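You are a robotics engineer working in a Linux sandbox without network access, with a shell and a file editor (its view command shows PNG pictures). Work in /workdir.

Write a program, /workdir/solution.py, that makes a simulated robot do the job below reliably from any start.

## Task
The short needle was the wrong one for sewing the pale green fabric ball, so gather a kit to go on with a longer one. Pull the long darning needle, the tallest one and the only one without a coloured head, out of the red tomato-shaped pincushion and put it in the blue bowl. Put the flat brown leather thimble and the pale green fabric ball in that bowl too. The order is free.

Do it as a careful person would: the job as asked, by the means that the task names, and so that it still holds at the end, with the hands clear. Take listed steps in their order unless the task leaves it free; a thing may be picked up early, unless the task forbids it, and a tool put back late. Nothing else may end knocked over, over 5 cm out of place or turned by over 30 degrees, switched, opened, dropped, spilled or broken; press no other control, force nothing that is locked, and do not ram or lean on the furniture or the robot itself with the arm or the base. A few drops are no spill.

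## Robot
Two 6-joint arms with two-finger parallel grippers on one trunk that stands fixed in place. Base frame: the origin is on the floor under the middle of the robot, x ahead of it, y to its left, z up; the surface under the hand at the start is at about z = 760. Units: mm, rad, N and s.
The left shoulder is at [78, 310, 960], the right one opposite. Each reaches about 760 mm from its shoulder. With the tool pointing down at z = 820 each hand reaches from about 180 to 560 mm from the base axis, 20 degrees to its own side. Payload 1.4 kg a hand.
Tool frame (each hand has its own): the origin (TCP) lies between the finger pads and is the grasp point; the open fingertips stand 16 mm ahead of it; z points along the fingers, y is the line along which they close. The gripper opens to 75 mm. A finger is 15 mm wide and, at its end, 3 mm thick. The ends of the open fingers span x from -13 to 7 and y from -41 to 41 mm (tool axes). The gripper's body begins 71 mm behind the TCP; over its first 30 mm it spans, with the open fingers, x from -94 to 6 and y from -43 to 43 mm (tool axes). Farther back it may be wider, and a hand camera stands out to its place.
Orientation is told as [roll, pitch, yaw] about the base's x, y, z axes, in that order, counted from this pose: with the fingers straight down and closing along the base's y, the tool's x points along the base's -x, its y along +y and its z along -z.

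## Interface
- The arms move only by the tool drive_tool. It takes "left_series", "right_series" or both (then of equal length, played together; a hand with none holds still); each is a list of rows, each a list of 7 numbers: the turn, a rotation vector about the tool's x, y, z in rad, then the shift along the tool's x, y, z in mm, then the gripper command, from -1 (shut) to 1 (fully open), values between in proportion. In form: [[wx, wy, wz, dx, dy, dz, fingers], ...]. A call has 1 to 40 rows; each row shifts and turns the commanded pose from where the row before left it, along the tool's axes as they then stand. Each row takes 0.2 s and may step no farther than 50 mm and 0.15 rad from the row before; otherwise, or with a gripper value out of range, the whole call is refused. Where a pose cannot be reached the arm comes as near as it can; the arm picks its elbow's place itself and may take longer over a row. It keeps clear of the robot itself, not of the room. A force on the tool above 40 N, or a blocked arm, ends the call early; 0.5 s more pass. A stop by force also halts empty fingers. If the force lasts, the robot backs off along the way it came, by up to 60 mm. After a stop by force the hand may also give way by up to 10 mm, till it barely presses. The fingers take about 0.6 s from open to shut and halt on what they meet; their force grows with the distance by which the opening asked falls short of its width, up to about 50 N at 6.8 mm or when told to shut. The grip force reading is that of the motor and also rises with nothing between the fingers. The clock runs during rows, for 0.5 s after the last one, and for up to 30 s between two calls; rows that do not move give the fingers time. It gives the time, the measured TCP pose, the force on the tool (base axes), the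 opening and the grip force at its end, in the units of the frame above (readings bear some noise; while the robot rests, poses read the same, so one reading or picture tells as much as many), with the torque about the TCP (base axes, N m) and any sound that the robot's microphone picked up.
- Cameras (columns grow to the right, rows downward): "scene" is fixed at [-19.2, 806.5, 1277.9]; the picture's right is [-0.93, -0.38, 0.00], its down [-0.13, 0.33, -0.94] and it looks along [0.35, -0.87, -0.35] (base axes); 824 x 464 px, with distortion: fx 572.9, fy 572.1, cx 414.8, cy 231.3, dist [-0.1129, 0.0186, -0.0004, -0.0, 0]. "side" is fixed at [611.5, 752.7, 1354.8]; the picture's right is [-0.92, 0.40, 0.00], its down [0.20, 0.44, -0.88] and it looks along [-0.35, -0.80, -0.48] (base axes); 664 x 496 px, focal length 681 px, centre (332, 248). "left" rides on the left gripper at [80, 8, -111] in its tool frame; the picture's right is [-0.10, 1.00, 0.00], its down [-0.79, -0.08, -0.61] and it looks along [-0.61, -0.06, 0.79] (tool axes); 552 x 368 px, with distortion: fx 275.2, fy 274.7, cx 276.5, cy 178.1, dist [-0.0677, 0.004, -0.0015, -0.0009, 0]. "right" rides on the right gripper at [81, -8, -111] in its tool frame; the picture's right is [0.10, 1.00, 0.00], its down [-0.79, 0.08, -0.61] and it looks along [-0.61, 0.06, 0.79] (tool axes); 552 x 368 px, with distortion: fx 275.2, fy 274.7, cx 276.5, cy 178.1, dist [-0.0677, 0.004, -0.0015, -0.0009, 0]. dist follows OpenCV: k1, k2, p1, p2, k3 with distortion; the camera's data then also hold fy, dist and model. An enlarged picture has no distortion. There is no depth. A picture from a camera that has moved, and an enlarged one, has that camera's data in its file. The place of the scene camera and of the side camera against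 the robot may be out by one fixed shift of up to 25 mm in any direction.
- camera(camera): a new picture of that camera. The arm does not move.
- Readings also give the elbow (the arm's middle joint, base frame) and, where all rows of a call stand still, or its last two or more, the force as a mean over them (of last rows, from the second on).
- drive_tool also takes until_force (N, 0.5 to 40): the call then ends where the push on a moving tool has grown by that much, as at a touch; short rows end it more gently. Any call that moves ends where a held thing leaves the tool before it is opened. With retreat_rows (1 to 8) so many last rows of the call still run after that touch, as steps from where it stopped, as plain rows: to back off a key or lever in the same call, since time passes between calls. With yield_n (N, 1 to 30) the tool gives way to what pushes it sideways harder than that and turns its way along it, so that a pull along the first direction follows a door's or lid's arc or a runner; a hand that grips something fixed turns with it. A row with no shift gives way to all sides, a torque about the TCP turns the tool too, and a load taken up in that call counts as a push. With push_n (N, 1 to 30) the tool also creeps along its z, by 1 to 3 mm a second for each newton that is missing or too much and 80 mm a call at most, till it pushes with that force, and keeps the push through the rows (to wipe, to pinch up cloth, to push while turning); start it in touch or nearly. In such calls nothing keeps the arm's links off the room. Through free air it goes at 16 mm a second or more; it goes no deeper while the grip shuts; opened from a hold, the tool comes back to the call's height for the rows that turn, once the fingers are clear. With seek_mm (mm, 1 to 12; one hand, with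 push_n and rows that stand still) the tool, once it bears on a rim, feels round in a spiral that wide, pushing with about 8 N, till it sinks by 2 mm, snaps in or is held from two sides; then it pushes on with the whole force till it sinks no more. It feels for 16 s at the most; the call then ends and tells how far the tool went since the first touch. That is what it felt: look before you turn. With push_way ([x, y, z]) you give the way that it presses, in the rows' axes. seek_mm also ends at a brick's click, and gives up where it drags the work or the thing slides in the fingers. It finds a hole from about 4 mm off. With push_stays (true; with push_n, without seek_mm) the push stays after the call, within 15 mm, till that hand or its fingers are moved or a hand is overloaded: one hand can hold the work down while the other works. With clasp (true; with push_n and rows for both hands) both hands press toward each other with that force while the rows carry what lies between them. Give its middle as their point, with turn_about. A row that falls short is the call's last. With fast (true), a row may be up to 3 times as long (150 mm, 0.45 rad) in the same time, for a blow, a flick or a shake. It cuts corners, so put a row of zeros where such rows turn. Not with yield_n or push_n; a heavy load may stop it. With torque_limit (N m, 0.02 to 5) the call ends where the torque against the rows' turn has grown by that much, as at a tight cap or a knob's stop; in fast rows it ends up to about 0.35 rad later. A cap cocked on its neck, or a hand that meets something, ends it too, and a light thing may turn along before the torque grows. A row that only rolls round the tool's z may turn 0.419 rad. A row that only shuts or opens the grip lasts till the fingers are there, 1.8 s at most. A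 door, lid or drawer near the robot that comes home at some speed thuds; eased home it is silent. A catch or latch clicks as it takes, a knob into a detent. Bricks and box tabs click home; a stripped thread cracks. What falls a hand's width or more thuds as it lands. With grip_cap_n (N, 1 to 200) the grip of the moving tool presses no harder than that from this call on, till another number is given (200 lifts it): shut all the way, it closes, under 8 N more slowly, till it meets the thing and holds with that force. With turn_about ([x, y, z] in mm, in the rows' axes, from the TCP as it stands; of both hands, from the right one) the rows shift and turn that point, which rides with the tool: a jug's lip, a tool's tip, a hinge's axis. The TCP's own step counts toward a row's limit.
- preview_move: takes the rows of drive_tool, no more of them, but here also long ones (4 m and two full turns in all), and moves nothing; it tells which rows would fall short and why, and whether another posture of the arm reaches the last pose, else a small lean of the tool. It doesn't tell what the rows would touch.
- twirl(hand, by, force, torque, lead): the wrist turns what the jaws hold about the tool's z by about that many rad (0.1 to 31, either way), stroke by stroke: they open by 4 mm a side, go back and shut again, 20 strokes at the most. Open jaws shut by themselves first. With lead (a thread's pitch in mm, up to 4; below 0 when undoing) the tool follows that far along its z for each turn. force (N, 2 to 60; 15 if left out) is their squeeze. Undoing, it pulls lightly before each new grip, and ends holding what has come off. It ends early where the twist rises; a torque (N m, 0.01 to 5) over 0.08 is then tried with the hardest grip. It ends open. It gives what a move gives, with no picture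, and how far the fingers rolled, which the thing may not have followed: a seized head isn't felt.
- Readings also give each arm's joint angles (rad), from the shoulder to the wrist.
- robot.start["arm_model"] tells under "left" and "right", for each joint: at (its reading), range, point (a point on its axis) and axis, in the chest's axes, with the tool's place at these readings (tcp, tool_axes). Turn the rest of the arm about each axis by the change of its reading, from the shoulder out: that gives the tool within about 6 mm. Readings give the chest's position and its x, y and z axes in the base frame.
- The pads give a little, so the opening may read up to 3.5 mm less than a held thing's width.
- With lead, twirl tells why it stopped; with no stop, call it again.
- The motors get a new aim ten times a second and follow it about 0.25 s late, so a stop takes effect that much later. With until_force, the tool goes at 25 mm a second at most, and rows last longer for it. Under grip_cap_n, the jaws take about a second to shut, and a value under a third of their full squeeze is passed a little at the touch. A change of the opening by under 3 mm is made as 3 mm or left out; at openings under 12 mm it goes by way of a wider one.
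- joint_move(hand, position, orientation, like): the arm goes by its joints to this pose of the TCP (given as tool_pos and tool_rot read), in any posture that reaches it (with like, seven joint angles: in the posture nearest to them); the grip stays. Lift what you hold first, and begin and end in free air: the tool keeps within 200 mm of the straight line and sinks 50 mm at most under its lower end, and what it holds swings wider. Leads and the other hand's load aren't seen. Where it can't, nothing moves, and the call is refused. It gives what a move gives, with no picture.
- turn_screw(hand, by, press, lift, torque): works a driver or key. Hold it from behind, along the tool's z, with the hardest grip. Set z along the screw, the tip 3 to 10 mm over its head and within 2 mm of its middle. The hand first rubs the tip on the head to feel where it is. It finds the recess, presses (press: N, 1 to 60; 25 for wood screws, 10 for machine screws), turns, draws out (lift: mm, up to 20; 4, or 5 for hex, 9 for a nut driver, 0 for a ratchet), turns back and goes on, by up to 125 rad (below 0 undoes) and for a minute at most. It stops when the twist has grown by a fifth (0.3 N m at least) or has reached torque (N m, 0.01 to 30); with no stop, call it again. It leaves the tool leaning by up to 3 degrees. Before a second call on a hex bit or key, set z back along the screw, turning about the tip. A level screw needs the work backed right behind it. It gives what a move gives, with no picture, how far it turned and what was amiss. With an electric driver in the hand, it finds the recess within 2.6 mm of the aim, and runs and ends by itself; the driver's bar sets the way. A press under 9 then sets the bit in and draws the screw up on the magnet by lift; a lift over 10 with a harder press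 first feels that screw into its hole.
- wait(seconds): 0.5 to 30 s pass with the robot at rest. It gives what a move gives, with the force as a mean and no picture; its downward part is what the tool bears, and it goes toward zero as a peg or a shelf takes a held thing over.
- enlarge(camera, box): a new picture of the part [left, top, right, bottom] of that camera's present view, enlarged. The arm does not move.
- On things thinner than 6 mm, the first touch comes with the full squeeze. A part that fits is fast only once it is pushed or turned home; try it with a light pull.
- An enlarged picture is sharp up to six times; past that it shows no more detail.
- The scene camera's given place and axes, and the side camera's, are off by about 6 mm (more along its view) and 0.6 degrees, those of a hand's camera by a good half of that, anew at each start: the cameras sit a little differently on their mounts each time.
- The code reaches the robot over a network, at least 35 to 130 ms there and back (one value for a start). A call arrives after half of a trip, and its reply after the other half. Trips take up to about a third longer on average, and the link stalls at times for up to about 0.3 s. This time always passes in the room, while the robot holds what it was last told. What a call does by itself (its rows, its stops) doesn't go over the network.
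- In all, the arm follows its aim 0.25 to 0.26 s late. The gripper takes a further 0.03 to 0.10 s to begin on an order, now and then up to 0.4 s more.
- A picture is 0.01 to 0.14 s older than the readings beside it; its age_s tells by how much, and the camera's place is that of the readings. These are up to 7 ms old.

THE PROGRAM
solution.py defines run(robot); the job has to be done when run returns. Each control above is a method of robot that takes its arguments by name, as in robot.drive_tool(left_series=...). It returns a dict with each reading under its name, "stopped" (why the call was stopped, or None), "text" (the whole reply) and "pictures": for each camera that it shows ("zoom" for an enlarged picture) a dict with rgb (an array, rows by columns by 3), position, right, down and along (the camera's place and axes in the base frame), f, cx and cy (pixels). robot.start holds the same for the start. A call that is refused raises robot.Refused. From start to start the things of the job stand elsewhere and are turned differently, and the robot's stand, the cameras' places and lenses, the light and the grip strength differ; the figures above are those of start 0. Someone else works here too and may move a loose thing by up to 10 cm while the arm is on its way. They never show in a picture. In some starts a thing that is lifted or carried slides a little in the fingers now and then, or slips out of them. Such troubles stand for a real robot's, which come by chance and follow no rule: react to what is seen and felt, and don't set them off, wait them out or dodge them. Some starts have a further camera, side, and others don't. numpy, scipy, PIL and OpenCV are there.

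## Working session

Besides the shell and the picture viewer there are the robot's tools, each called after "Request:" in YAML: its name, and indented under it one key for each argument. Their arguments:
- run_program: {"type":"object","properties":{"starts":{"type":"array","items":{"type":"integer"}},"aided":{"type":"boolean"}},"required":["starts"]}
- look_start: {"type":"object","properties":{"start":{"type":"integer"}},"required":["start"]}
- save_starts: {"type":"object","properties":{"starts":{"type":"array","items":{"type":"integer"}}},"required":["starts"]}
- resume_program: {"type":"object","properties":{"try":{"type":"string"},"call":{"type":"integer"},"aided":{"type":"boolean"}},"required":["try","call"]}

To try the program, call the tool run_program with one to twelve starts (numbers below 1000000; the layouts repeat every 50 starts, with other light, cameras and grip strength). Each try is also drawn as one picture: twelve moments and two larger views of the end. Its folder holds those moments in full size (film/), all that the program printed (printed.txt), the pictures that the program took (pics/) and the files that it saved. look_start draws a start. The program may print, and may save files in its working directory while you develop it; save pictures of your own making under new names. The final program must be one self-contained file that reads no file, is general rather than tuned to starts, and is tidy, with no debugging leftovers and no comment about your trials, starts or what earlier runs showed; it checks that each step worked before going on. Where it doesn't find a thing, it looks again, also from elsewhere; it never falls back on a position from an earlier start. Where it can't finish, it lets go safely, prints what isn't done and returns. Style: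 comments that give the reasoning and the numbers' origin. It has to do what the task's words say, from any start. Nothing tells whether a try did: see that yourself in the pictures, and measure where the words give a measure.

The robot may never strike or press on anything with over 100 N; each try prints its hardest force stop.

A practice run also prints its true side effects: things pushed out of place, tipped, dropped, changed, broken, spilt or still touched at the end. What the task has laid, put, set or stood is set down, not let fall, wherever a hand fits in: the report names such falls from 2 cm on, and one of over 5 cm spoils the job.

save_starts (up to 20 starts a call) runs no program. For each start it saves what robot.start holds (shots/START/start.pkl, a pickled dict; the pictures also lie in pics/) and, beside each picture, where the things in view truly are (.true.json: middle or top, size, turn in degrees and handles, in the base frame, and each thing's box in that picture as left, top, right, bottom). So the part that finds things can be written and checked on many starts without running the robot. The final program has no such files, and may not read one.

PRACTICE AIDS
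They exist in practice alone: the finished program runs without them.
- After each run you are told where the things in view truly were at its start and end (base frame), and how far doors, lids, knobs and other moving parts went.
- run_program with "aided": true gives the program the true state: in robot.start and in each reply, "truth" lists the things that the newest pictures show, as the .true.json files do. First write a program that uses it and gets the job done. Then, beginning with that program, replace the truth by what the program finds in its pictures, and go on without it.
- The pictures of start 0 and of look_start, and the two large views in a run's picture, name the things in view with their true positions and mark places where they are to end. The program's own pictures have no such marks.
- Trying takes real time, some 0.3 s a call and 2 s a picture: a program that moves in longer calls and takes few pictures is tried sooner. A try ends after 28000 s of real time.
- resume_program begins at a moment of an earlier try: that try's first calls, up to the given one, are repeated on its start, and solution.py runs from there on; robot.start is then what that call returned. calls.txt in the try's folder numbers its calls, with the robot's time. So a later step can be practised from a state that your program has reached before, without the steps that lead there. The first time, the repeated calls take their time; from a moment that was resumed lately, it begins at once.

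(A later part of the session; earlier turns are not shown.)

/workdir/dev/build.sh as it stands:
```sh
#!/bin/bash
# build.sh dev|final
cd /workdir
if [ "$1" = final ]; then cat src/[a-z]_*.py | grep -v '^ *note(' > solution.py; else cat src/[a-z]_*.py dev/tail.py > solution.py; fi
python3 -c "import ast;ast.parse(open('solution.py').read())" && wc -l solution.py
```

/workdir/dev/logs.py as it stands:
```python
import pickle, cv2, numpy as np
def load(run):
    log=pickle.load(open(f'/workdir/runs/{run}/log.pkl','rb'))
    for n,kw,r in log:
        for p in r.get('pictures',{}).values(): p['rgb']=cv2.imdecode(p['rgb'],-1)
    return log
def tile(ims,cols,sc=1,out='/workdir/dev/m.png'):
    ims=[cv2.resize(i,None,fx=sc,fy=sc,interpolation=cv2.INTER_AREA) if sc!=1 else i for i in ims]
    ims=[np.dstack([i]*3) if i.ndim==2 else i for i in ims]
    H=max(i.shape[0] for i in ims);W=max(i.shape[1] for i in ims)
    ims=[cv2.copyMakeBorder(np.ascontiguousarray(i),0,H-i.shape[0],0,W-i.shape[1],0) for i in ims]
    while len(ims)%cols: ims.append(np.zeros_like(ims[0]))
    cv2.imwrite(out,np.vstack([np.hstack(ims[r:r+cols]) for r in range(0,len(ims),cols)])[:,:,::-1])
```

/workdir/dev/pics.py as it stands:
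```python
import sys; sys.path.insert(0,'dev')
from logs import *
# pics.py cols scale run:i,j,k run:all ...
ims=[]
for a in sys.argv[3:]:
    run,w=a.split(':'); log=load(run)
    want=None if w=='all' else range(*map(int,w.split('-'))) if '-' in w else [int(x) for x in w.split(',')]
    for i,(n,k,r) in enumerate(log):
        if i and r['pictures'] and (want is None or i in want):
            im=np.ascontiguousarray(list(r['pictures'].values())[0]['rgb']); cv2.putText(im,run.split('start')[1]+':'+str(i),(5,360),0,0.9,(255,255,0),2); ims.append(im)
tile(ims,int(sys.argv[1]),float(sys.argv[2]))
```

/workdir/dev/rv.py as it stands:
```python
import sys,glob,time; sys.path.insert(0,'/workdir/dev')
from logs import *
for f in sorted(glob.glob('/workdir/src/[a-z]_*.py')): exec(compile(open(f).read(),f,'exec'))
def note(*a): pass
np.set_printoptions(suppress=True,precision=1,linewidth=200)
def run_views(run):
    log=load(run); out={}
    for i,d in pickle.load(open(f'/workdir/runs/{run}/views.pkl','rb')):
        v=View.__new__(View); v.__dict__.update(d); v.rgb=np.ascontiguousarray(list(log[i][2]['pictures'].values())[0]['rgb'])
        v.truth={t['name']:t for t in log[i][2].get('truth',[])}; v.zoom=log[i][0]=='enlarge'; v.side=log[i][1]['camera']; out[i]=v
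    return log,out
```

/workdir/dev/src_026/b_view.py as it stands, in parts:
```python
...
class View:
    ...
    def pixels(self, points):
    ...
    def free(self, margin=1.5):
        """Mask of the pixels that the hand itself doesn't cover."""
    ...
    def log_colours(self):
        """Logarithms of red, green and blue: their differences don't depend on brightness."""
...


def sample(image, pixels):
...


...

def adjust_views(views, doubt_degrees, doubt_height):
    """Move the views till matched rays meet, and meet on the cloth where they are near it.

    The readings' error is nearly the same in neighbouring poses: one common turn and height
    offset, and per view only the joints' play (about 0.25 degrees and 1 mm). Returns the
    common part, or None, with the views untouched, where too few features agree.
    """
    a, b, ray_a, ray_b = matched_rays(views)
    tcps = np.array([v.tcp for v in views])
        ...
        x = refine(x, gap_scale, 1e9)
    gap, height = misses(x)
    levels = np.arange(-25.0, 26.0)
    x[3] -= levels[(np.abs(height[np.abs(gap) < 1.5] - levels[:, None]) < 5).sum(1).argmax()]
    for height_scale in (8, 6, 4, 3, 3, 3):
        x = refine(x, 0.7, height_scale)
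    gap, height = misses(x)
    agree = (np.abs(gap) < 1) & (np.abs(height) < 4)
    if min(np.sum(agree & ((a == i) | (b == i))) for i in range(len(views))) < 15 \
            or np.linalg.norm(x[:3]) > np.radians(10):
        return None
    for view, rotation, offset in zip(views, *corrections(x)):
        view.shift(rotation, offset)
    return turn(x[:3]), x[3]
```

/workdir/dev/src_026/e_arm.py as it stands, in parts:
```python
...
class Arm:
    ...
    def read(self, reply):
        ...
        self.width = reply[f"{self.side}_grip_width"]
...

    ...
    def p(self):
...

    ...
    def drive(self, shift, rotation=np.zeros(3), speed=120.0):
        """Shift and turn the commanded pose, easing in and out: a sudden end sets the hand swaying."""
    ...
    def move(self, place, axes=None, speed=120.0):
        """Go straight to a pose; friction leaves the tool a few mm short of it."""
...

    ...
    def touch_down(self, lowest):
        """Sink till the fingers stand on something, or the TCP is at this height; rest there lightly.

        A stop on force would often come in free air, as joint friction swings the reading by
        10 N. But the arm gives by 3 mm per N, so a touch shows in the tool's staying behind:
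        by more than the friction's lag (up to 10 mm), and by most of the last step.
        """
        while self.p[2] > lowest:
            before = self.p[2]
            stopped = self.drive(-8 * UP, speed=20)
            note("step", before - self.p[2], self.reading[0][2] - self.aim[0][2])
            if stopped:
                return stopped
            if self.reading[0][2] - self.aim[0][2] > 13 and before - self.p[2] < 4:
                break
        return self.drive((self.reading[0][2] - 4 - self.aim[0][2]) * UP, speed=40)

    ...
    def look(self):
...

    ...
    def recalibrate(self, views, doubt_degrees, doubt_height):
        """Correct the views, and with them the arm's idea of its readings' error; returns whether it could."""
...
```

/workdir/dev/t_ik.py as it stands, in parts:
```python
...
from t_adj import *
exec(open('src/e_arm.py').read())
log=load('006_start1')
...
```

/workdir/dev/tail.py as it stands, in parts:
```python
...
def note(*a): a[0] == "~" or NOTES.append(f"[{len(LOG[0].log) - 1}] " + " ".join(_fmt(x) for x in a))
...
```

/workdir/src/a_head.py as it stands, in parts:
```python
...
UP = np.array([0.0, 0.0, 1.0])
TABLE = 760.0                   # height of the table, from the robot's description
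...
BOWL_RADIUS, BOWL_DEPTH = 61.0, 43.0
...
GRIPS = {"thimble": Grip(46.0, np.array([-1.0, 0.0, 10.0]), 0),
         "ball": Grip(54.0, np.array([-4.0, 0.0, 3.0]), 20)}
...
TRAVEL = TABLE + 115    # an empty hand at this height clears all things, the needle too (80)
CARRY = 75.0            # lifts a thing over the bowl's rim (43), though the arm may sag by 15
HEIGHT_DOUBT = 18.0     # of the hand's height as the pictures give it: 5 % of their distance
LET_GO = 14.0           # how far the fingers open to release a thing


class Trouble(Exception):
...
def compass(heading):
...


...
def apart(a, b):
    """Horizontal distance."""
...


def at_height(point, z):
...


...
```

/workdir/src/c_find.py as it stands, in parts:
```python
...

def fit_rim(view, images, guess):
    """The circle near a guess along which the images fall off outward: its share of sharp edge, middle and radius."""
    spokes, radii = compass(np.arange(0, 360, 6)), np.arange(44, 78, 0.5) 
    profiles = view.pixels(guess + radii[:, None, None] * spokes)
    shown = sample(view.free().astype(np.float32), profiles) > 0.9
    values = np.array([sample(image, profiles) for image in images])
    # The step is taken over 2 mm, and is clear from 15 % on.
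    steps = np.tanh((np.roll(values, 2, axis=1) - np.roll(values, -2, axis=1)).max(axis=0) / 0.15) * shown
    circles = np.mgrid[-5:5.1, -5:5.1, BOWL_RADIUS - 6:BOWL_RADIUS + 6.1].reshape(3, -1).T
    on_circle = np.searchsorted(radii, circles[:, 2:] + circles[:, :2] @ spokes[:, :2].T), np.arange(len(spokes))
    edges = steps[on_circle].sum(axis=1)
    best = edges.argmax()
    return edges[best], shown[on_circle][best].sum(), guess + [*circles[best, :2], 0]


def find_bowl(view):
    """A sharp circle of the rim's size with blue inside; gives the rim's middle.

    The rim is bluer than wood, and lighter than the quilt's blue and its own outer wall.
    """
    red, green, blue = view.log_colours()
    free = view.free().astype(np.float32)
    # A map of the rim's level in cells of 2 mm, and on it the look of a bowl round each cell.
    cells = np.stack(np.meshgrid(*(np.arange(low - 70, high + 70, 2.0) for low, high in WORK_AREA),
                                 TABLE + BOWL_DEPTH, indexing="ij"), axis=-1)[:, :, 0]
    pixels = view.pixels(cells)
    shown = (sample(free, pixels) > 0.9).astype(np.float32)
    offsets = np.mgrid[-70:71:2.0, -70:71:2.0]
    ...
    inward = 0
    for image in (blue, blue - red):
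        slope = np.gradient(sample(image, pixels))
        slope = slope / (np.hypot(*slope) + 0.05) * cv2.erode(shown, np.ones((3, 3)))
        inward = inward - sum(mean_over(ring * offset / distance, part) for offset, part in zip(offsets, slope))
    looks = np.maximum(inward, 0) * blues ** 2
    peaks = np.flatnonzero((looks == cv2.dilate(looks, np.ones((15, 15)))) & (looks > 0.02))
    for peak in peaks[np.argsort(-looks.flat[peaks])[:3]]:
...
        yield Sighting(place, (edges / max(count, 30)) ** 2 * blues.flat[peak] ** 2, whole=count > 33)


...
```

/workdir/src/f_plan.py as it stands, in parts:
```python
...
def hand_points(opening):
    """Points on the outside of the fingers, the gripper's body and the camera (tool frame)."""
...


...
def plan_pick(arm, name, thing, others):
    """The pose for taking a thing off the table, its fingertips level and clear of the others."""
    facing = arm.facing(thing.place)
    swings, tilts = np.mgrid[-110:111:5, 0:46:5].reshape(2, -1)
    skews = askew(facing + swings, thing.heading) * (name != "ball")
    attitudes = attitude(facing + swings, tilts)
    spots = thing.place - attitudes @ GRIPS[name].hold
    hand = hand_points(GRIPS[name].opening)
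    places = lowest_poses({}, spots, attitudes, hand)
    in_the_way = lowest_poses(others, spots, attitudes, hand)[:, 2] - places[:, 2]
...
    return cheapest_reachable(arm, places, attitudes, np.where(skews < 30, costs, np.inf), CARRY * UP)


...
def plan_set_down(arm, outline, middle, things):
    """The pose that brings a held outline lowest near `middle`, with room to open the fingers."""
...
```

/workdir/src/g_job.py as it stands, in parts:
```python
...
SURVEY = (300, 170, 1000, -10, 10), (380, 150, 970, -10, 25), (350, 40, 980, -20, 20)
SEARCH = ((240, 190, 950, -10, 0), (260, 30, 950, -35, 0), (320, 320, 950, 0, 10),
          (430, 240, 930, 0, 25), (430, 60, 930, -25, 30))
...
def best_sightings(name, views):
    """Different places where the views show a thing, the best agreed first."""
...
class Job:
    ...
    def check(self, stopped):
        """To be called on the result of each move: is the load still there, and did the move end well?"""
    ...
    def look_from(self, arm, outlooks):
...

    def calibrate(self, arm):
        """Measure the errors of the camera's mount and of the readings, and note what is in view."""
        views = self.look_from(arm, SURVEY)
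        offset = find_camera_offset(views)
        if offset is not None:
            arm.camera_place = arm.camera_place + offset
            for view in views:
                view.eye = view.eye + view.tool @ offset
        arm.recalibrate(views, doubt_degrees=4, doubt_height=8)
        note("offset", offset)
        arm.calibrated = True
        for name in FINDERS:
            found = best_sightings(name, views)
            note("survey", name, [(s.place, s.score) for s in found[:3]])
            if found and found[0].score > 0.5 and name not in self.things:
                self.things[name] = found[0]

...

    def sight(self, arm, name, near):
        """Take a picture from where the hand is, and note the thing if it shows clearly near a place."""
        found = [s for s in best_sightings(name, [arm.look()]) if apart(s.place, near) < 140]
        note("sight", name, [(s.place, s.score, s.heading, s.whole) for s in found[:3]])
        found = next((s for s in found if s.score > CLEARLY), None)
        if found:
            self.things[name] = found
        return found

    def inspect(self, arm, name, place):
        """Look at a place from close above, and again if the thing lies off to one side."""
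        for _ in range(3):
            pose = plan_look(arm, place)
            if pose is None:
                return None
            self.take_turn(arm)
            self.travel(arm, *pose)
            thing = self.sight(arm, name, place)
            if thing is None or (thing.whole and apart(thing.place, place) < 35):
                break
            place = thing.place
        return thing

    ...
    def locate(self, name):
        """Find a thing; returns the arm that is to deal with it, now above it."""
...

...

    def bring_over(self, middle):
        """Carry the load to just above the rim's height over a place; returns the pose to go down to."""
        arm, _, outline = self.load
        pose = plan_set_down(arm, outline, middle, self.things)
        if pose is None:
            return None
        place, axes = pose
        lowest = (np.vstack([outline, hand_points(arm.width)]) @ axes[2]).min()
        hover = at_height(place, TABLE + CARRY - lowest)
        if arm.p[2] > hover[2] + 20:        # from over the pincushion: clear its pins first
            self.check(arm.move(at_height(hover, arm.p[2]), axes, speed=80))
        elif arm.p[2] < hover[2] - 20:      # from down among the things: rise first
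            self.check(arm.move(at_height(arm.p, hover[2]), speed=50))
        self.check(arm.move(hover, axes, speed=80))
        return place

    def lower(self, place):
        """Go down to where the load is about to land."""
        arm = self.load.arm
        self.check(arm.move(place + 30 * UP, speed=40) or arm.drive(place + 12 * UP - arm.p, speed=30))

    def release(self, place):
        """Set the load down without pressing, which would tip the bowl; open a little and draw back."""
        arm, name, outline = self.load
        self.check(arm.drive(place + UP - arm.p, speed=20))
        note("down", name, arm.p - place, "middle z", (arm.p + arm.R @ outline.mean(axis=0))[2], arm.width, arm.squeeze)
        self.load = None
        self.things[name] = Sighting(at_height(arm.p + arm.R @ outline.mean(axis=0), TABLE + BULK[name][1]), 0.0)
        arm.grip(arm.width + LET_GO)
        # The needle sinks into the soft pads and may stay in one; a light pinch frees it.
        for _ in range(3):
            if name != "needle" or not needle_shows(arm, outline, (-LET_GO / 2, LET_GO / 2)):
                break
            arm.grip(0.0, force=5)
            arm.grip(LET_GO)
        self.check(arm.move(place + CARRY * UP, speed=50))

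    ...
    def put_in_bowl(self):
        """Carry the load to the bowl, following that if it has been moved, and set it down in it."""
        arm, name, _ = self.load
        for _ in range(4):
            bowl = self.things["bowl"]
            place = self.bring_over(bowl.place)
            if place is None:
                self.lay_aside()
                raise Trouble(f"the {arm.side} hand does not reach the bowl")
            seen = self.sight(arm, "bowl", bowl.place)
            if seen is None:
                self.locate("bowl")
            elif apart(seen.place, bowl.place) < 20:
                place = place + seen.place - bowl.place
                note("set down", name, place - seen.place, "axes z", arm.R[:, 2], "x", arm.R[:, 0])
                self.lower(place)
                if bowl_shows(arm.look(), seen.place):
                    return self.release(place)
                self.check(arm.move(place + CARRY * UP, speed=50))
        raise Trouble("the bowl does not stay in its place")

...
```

```bash
cd /workdir && cat > dev/t_rim.py <<'E'
from rv import *
import re
def rim(view, guess):
    red,green,blue=view.log_colours()
    spokes, radii = compass(np.arange(0, 360, 3)), np.arange(44, 78, 0.25)
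    profiles = view.pixels(guess + radii[:, None, None] * spokes)
    shown = sample(view.free().astype(np.float32), profiles) > 0.9
    values = np.array([sample(image, profiles) for image in (blue,blue-red)])
    steps = np.tanh((np.roll(values, 4, axis=1) - np.roll(values, -4, axis=1)).max(axis=0) / 0.15) * shown
    circles = np.mgrid[-3:3.1:0.5, -3:3.1:0.5, BOWL_RADIUS - 7:BOWL_RADIUS + 7.1:0.25].reshape(3, -1).T
    on = np.searchsorted(radii, circles[:, 2:] + circles[:, :2] @ spokes[:, :2].T), np.arange(len(spokes))
    e=steps[on].sum(1); top=e>0.97*e.max(); c=circles[top].mean(0)
    return guess+[*c[:2],0],c[2],e.max()/shown[on][e.argmax()].sum(),shown[on][e.argmax()].sum()
for name,key in (('needle','darning'),('thimble','leather'),('ball','fabric ball')):
    rows=[]
    for run in sorted(sum((glob.glob('runs/'+g) for g in sys.argv[1:]),[])):
        log,V=run_views(run[5:]); N=open(run+'/notes.txt').read()
        for m in re.finditer(r'\[(\d+)\] set down '+name+r'.*\n(?:.*\n){0,2}?\[(\d+)\] down '+name+r'.*middle z (\S+)',N):
            i,j,z=int(m.group(1)),int(m.group(2)),float(m.group(3)); v=V[i]
            side=v.side; T=[t for t in log[i][2].get('truth',[]) if key in t['name']]
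            if not T: continue
            bel=z+log[i][2][side+'_tool_pos'][2]-log[j][2][side+'_tool_pos'][2]
            s=best_sightings('bowl',[v])[0]; c,r,q,n=rim(v,s.place)
            true=v.eye+(c-v.eye)*BOWL_RADIUS/r
            B=[t for t in log[i][2]['truth'] if t['name']=='scrap bowl'][0]
            rows.append((T[0]['centre'][2]-bel,803-true[2],r,q,n))
            if name=='needle': print(run[5:],np.round(rows[-1],1),T[0]['foot_top_z'],B['size'])
    a=np.array(rows); print(name,len(a),'true err mean/sd',a[:,0].mean().round(1),a[:,0].std().round(1),'rim',a[:,1].mean().round(1),a[:,1].std().round(1),'resid',(a[:,0]-a[:,1]).mean().round(1),(a[:,0]-a[:,1]).std().round(1),np.sort(a[:,0]-a[:,1]).round().astype(int))
E
python3 dev/t_rim.py '021*' '027*' '028*'
```

```text
Traceback (most recent call last):
  File "/workdir/dev/t_rim.py", line 22, in <module>
    bel=z+log[i][2][side+'_tool_pos'][2]-log[j][2][side+'_tool_pos'][2]
          ~~~~~~~~~^^^^^^^^^^^^^^^^^^
KeyError: 'left_tool_pos'
```

```bash
cd /workdir && sed -i "s/bel=z+log\[i\]\[2\]/bel=z+log[i-1][2]/" dev/t_rim.py && python3 dev/t_rim.py '021*' '027*' '028*'
```

```text
021_start12 [-0.2 -3.4 62.3  1.  81. ] [840.0, 872.0] [124.0, 121.0, 43.0]
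021_start16 [-5.1 -1.7 61.6  1.  82. ] [838.0, 868.0] [124.0, 121.0, 43.0]
021_start20 [ 5.1  1.1 60.6  1.  88. ] [848.0, 863.0] [124.0, 121.0, 43.0]
021_start21 [-5.3 -6.6 63.3  1.  85. ] [835.0, 857.0] [124.0, 121.0, 43.0]
021_start25 [ 6.7  5.7 59.2  1.  88. ] [848.0, 868.0] [124.0, 121.0, 43.0]
021_start9 [ 3.8  3.9 59.8  1.  96. ] [842.0, 866.0] [124.0, 121.0, 43.0]
027_start2 [-9.6 -8.2 63.9  1.  85. ] [832.0, 849.0] [124.0, 121.0, 43.0]
027_start20 [ 0.4 -0.8 61.3  1.  90. ] [839.0, 865.0] [124.0, 121.0, 43.0]
027_start21 [-6.4 -6.  63.1  1.  85. ] [832.0, 857.0] [124.0, 121.0, 43.0]
027_start25 [ 3.9  5.5 59.2  1.  89. ] [843.0, 866.0] [124.0, 121.0, 43.0]
027_start7 [ 3.8 -2.1 61.7  1.  81. ] [842.0, 868.0] [124.0, 121.0, 43.0]
027_start9 [ 2.8  3.4 59.9  1.  92. ] [841.0, 865.0] [124.0, 121.0, 43.0]
028_start26 [ 2.9  1.6 60.4  1.  89. ] [841.0, 876.0] [124.0, 121.0, 43.0]
028_start27 [ -8.5 -13.9  66.1   1.   81. ] [836.0, 848.0] [124.0, 121.0, 43.0]
028_start28 [-7.5 -3.9 62.3  1.  88. ] [834.0, 857.0] [124.0, 121.0, 43.0]
028_start29 [ -0.9 -11.5  65.2   1.   84. ] [845.0, 847.0] [124.0, 121.0, 43.0]
028_start50 [-0.3 -2.6 61.9  1.  73. ] [840.0, 871.0] [124.0, 121.0, 43.0]
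028_start51 [-3.8 -3.6 62.2  1.  88. ] [839.0, 857.0] [124.0, 121.0, 43.0]
028_start53 [-11.  -11.6  65.2   1.   93. ] [833.0, 851.0] [124.0, 121.0, 43.0]
028_start54 [-5.3 -4.4 62.6  1.  83. ] [834.0, 866.0] [124.0, 121.0, 43.0]
needle 20 true err mean/sd -1.7 5.2 rim -3.0 5.5 resid 1.2 3.3 [-4 -3 -2 -1 -1 -1  0  0  0  1  1  1  1  1  2  3  4  5  6 11]
thimble 18 true err mean/sd -2.4 2.1 rim -4.1 2.3 resid 1.7 2.4 [-5 -1 -1  0  1  1  1  1  2  2  3  3  3  3  4  4  5  6]
ball 20 true err mean/sd -2.1 2.7 rim -2.0 2.7 resid -0.1 1.3 [-2 -2 -2 -2 -1 -1 -1  0  0  0  0  0  0  1  1  1  1  1  1  3]
```

```bash
cd /workdir && python3 - <<'E'
def sub(path, old, new):
    s=open(path).read(); assert s.count(old)==1,(path,old,s.count(old)); open(path,'w').write(s.replace(old,new))
s=open('src/c_find.py').read()
a=s.index('def fit_rim'); b=s.index('def find_bowl')
s=s[:a]+'''def fit_rim(view, guess):
    """The circle near a guess along which blueness falls off outward.

    Returns its middle and radius, and how many of its 60 spokes are in view and show an edge.
    The rim is bluer than wood, and lighter than the quilt's blue and its own outer wall.
    """
    red, _, blue = view.log_colours()
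    spokes, radii = compass(np.arange(0, 360, 6)), np.arange(40, 82, 0.25)
    profiles = view.pixels(guess + radii[:, None, None] * spokes)
    shown = sample(view.free().astype(np.float32), profiles) > 0.9
    values = np.array([sample(image, profiles) for image in (blue, blue - red)])
    # The step is taken over 2 mm, and is clear from 15 % on.
    steps = np.tanh((np.roll(values, 4, axis=1) - np.roll(values, -4, axis=1)).max(axis=0) / 0.15) * shown
    circles = np.mgrid[-6:6.1, -6:6.1, BOWL_RADIUS - 8:BOWL_RADIUS + 8.1:0.5].reshape(3, -1).T
    on_circle = np.searchsorted(radii, circles[:, 2:] + circles[:, :2] @ spokes[:, :2].T), np.arange(len(spokes))
    edges = steps[on_circle].sum(axis=1)
    x, y, radius = circles[edges >= edges.max() - 2].mean(axis=0)
    return guess + [x, y, 0], radius, shown[on_circle][edges.argmax()].sum(), edges.max()


def range_bowl(view, guess):
    """The rim's middle with its true distance, which its known size gives to about 1 %."""
    middle, radius, _, _ = fit_rim(view, guess)
    return view.eye + (middle - view.eye) * BOWL_RADIUS / radius


'''+s[b:]
open('src/c_find.py','w').write(s)
sub('src/c_find.py','''    """A sharp circle of the rim's size with blue inside; gives the rim's middle.

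    The rim is bluer than wood, and lighter than the quilt's blue and its own outer wall.
    """''','''    """A sharp circle of the rim's size with blue inside; gives the rim's middle."""''')
sub('src/c_find.py','edges, count, place = fit_rim(view, (blue, blue - red), cells.reshape(-1, 3)[peak])','place, _, count, edges = fit_rim(view, cells.reshape(-1, 3)[peak])')
sub('src/e_arm.py','''        by more than the friction's lag (up to 10 mm), and by most of the last step.''','''        by more than the friction's lag (up to 16 mm), and by most of the last step.''')
sub('src/e_arm.py','> 13 and before - self.p[2] < 4:','> 16 and before - self.p[2] < 2:')
sub('src/f_plan.py','''    costs = np.abs(tilts - GRIPS[name].tilt) + 0.15 * np.abs(swings) + 2 * skews + 10 * in_the_way''','''    costs = 0.4 * np.abs(tilts - GRIPS[name].tilt) + 0.06 * np.abs(swings) + 0.8 * skews + 4 * in_the_way''')
sub('src/a_head.py','''CARRY = 75.0            # lifts a thing over the bowl's rim (43), though the arm may sag by 15
''','''CARRY = 75.0            # lifts a thing over the bowl's rim (43), though the arm may sag by 15
# A load waits this far over the rim: little, so that it has not far to fall should it slip.
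# The hand's height is good to 8 once it has touched the table, and to 15 before (the needle).
OVER_RIM = {"thimble": 9.0, "ball": 9.0, "needle": 30.0}
''')
g='src/g_job.py'
sub(g,'''    def sight(self, arm, name, near):
        """Take a picture from where the hand is, and note the thing if it shows clearly near a place."""
        found = [s for s in best_sightings(name, [arm.look()]) if''','''    def sight(self, view, name, near):
        """Note a thing if the view shows it clearly near a place."""
        found = [s for s in best_sightings(name, [view]) if''')
s=open(g).read()
s=s.replace('self.sight(arm, name,','self.sight(arm.look(), name,')
a=s.index('    def bring_over'); b=s.index('    def release')
s=s[:a]+'''    def bring_over(self, middle):
        """Carry the load to just above the rim's height over a place; returns the pose to go down to."""
        arm, name, outline = self.load
        pose = plan_set_down(arm, outline, middle, self.things)
        if pose is None:
            return None
        place, axes = pose
        lowest = (np.vstack([outline, hand_points(arm.width)]) @ axes[2]).min()
        hover = at_height(place, TABLE + BOWL_DEPTH + OVER_RIM[name] - lowest)
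        if arm.p[2] > hover[2] + 45:        # from over the pincushion: clear its pins first
            self.check(arm.move(at_height(hover, arm.p[2]), axes, speed=80))
        elif arm.p[2] < TABLE + CARRY - lowest - 20:
            self.check(arm.move(at_height(arm.p, TABLE + CARRY - lowest), speed=50))
        self.check(arm.move(hover, axes, speed=80))
        return place

    def lower(self, place):
        """Go down to where the load is about to land."""
        arm = self.load.arm
        self.check(arm.move(place + 24 * UP, speed=40) or arm.drive(place + 12 * UP - arm.p, speed=30))

'''+s[b:]
open(g,'w').write(s)
sub(g,'''            seen = self.sight(arm, "bowl", bowl.place)
            if seen is None:
                self.locate("bowl")
            elif apart(seen.place, bowl.place) < 20:
                place = place + seen.place - bowl.place
''','''            view = arm.look()
            seen = self.sight(view, "bowl", bowl.place)
            if seen is None:
                self.locate("bowl")
            elif apart(seen.place, bowl.place) < 20:
                # The rim's size tells the hand's height over it better than the readings do.
                rim = range_bowl(view, seen.place)
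                note("rim", seen.place - rim)
                arm.lift += seen.place[2] - rim[2]
                seen.place = at_height(rim, seen.place[2])
                place = place + seen.place - bowl.place
''')
E
sed -i 's/s=best_sightings(.bowl.,\[v\])\[0\]; c,r,q,n=rim(v,s.place)/s=best_sightings("bowl",[v])[0]; c,r,n,q=fit_rim(v,s.place)/; s/if name==.needle.: print/if 0: print/' dev/t_rim.py; python3 dev/t_rim.py '021*' '027*' '028*'; python3 dev/t3.py bowl '027*' '028*'
```

```text
needle 20 true err mean/sd -1.7 5.2 rim -3.1 5.5 resid 1.4 3.3 [-4 -3 -2 -1 -1 -1  0  0  0  1  1  1  2  2  3  3  4  6  6 11]
thimble 18 true err mean/sd -2.4 2.1 rim -4.1 2.2 resid 1.7 2.4 [-5 -1 -1  0  1  1  1  1  1  2  2  3  3  3  3  4  4  6]
ball 20 true err mean/sd -2.1 2.7 rim -2.1 2.6 resid -0.0 1.3 [-2 -2 -2 -2 -2 -1 -1  0  0  0  0  0  0  1  1  1  1  2  2  3]
true 154 [0.0, 0.0, 0.42, 0.62, 0.71, 0.96] err [ 7.3 17.3] head [41. 82. 89.]
 T 0.00 20:125 []; T 0.00 21:114 []; T 0.00 7:81 []; T 0.00 7:121 []; T 0.00 53:84 []; T 0.00 53:87 []; T 0.00 53:91 []; T 0.00 53:98 [];
false 211
 F 0.59 53:91 []; F 0.47 53:84 []; F 0.43 53:100 []; F 0.43 53:87 []; F 0.42 53:98 []; F 0.30 7:121 []; F 0.27 20:125 []; F 0.26 50:70 [];
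```

```bash
cd /workdir && sed -n '/def bring_over/,/def try_to_bring/p' src/g_job.py && ls runs | tail -3
```

```text
    def bring_over(self, middle):
        """Carry the load to just above the rim's height over a place; returns the pose to go down to."""
        arm, name, outline = self.load
        pose = plan_set_down(arm, outline, middle, self.things)
        if pose is None:
            return None
        place, axes = pose
        lowest = (np.vstack([outline, hand_points(arm.width)]) @ axes[2]).min()
        hover = at_height(place, TABLE + BOWL_DEPTH + OVER_RIM[name] - lowest)
        if arm.p[2] > hover[2] + 45:        # from over the pincushion: clear its pins first
            self.check(arm.move(at_height(hover, arm.p[2]), axes, speed=80))
        elif arm.p[2] < TABLE + CARRY - lowest - 20:
            self.check(arm.move(at_height(arm.p, TABLE + CARRY - lowest), speed=50))
        self.check(arm.move(hover, axes, speed=80))
        return place

    def lower(self, place):
        """Go down to where the load is about to land."""
        arm = self.load.arm
        self.check(arm.move(place + 24 * UP, speed=40) or arm.drive(place + 12 * UP - arm.p, speed=30))

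    def release(self, place):
        """Set the load down without pressing, which would tip the bowl; open a little and draw back."""
        arm, name, outline = self.load
        self.check(arm.drive(place + UP - arm.p, speed=20))
        note("down", name, arm.p - place, "middle z", (arm.p + arm.R @ outline.mean(axis=0))[2], arm.width, arm.squeeze)
        self.load = None
        self.things[name] = Sighting(at_height(arm.p + arm.R @ outline.mean(axis=0), TABLE + BULK[name][1]), 0.0)
        arm.grip(arm.width + LET_GO)
        # The needle sinks into the soft pads and may stay in one; a light pinch frees it.
        for _ in range(3):
            if name != "needle" or not needle_shows(arm, outline, (-LET_GO / 2, LET_GO / 2)):
                break
            arm.grip(0.0, force=5)
            arm.grip(LET_GO)
        self.check(arm.move(place + CARRY * UP, speed=50))

    def lay_aside(self):
        """Lay the load on free table, as near the middle as may be, where both hands reach."""
        spots = np.array([(x, y, TABLE) for y in sorted(range(-240, 241, 30), key=abs) for x in (420, 380)], float)
        for spot in spots[relief(self.things, spots, 60) == TABLE]:
            place = self.bring_over(spot)
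            if place is not None:
                self.lower(place)
                return self.release(place)
        raise Trouble("there is no free place within reach")

    def put_in_bowl(self):
        """Carry the load to the bowl, following that if it has been moved, and set it down in it."""
        arm, name, _ = self.load
        for _ in range(4):
            bowl = self.things["bowl"]
            place = self.bring_over(bowl.place)
            if place is None:
                self.lay_aside()
                raise Trouble(f"the {arm.side} hand does not reach the bowl")
            view = arm.look()
            seen = self.sight(view, "bowl", bowl.place)
            if seen is None:
                self.locate("bowl")
            elif apart(seen.place, bowl.place) < 20:
                # The rim's size tells the hand's height over it better than the readings do.
                rim = range_bowl(view, seen.place)
                note("rim", seen.place - rim)
                arm.lift += seen.place[2] - rim[2]
                seen.place = at_height(rim, seen.place[2])
                place = place + seen.place - bowl.place
                note("set down", name, place - seen.place, "axes z", arm.R[:, 2], "x", arm.R[:, 0])
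                self.lower(place)
                if bowl_shows(arm.look(), seen.place):
                    return self.release(place)
                self.check(arm.move(place + CARRY * UP, speed=50))
        raise Trouble("the bowl does not stay in its place")

    # -------------------------------------------------------------------------- the whole

    def try_to_bring(self, name):
029_start28
029_start53
029_start54
```

View /workdir/dev/m.png

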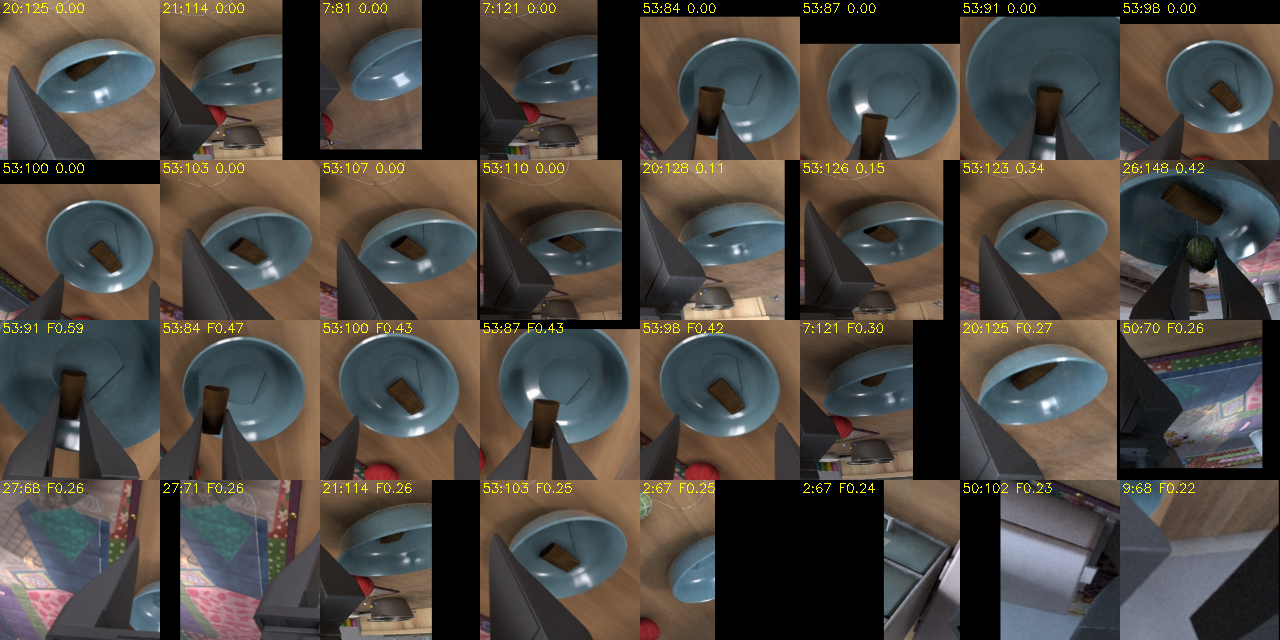

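```bash
cd /workdir && grep -h 'skew' runs/0{18,21,27,28}*/notes.txt | awk '{print $3,$4}' | sort | uniq -c; grep -H 'skew.*False' runs/0{12,18,21,27,28,29}*/notes.txt; grep -E 'skew|offset|centre' runs/028_start53/notes.txt; grep -E 'skew' runs/029_start53/notes.txt; cat > dev/t_cal.py <<'E'
from rv import *
import inspect
src=open('/workdir/src/b_view.py').read()
src=src[src.index('def adjust_views'):].replace("    if min(np.sum(agree","    print('matches',len(a),'agree',[int(np.sum(agree & ((a == i) | (b == i)))) for i in range(len(views))],'turn',np.degrees(x[:3]),'lift',round(x[3],1))\n    if min(np.sum(agree")
exec(src)
run=sys.argv[1]; log,V=run_views(run)
ids=[i for i,v in V.items() if v.side=='right'][:3]; print(ids)
adjust_views([V[i] for i in ids],4,8)
E
python3 dev/t_cal.py 028_start53
```

```text
     69 left True
      1 right False
     31 right True
runs/012_start10/notes.txt:[118] skew right False [0. 0. 0.] 0.00
runs/028_start53/notes.txt:[60] skew right False [0. 0. 0.] 0.00
runs/029_start53/notes.txt:[10] skew right False [0. 0. 0.] 0.00
[10] skew left True [-0.4 -3.1 -0. ] 0.73
[10] offset [ 3.2 -1.6  3.5]
[22] skew left True [ 0.8 -2.8 -0.3] 4.15
[60] skew right False [0. 0. 0.] 0.00
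[60] offset [ 1.2 -0.9  4.8]
[70] centre thimble wander 3.49 roll -4.27 aside 6.77 along 2.90 46.80
[110] centre ball wander -1.89 roll 2.27 aside -3.27 along 1.35 47.70
[126] centre ball wander -1.28 roll 1.62 aside -2.28 along 3.13 45.20
[10] skew right False [0. 0. 0.] 0.00
[54, 57, 60]
matches 276 agree [8, 25, 23] turn [-5.  -0.7  1.8] lift -13.8
```

```bash
cd /workdir && grep -E 'touch|grip ' runs/028_start53/notes.txt; grep -E 'skew right' runs/*_start3/notes.txt; python3 dev/pics.py 3 0.8 028_start53:54,57,60; for r in 027_start2 028_start26 028_start51 028_start54 027_start21 027_start9 028_start29; do python3 dev/t_cal.py $r | tail -1; done
```

```text
[79] touch thimble [-0.2  0.7  1.8]
[80] grip thimble 18.80 15.90 [-0.8  1.1 -0.3]
[118] touch ball [ 0.6 -0.4  7.6]
[133] touch ball [ 1.4  0.4 -1.1]
[134] grip ball 23.90 16.70 [1.5 0.2 0.2]
[43] skew right True [-3.5 -0.3  2. ] -9.17
matches 295 agree [16, 24, 32] turn [-1.5 -0.9 -6. ] lift 0.0
matches 348 agree [19, 63, 62] turn [-2.6  0.5  1.1] lift 9.3
matches 309 agree [21, 52, 53] turn [-4.1 -0.7  4.5] lift -3.5
matches 354 agree [33, 79, 70] turn [-0.1 -1.4 -0.8] lift 0.9
matches 356 agree [30, 69, 81] turn [-6.9  0.2  1. ] lift -1.8
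matches 387 agree [46, 100, 94] turn [ 2.2 -1.  -2.4] lift 4.4
matches 660 agree [124, 217, 231] turn [ 3.  -1.8 -0.1] lift -0.5
```

View /workdir/dev/m.png

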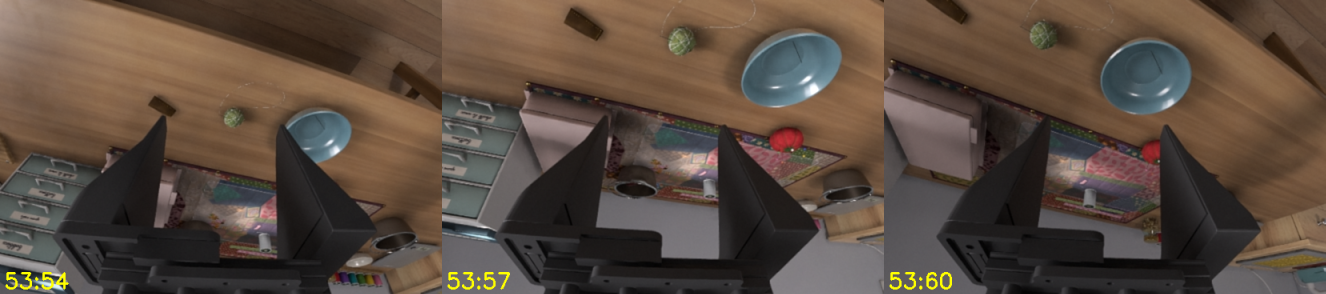

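```bash
cd /workdir && python3 - <<'E'
def sub(path, old, new):
    s=open(path).read(); assert s.count(old)==1,(path,old,s.count(old)); open(path,'w').write(s.replace(old,new))
g='src/g_job.py'
sub(g,'''SEARCH = ((240''','''NEARER_QUILT = (440, 130, 960, -10, 35), (420, 10, 970, -25, 35)
SEARCH = ((240''')
sub(g,'''        arm.recalibrate(views, doubt_degrees=4, doubt_height=8)
''','''        if not arm.recalibrate(views, doubt_degrees=4, doubt_height=8):
            views = views[1:] + self.look_from(arm, NEARER_QUILT)
            arm.recalibrate(views, doubt_degrees=4, doubt_height=8)
''')
E
dev/build.sh dev
```

```text
1393 solution.py
```

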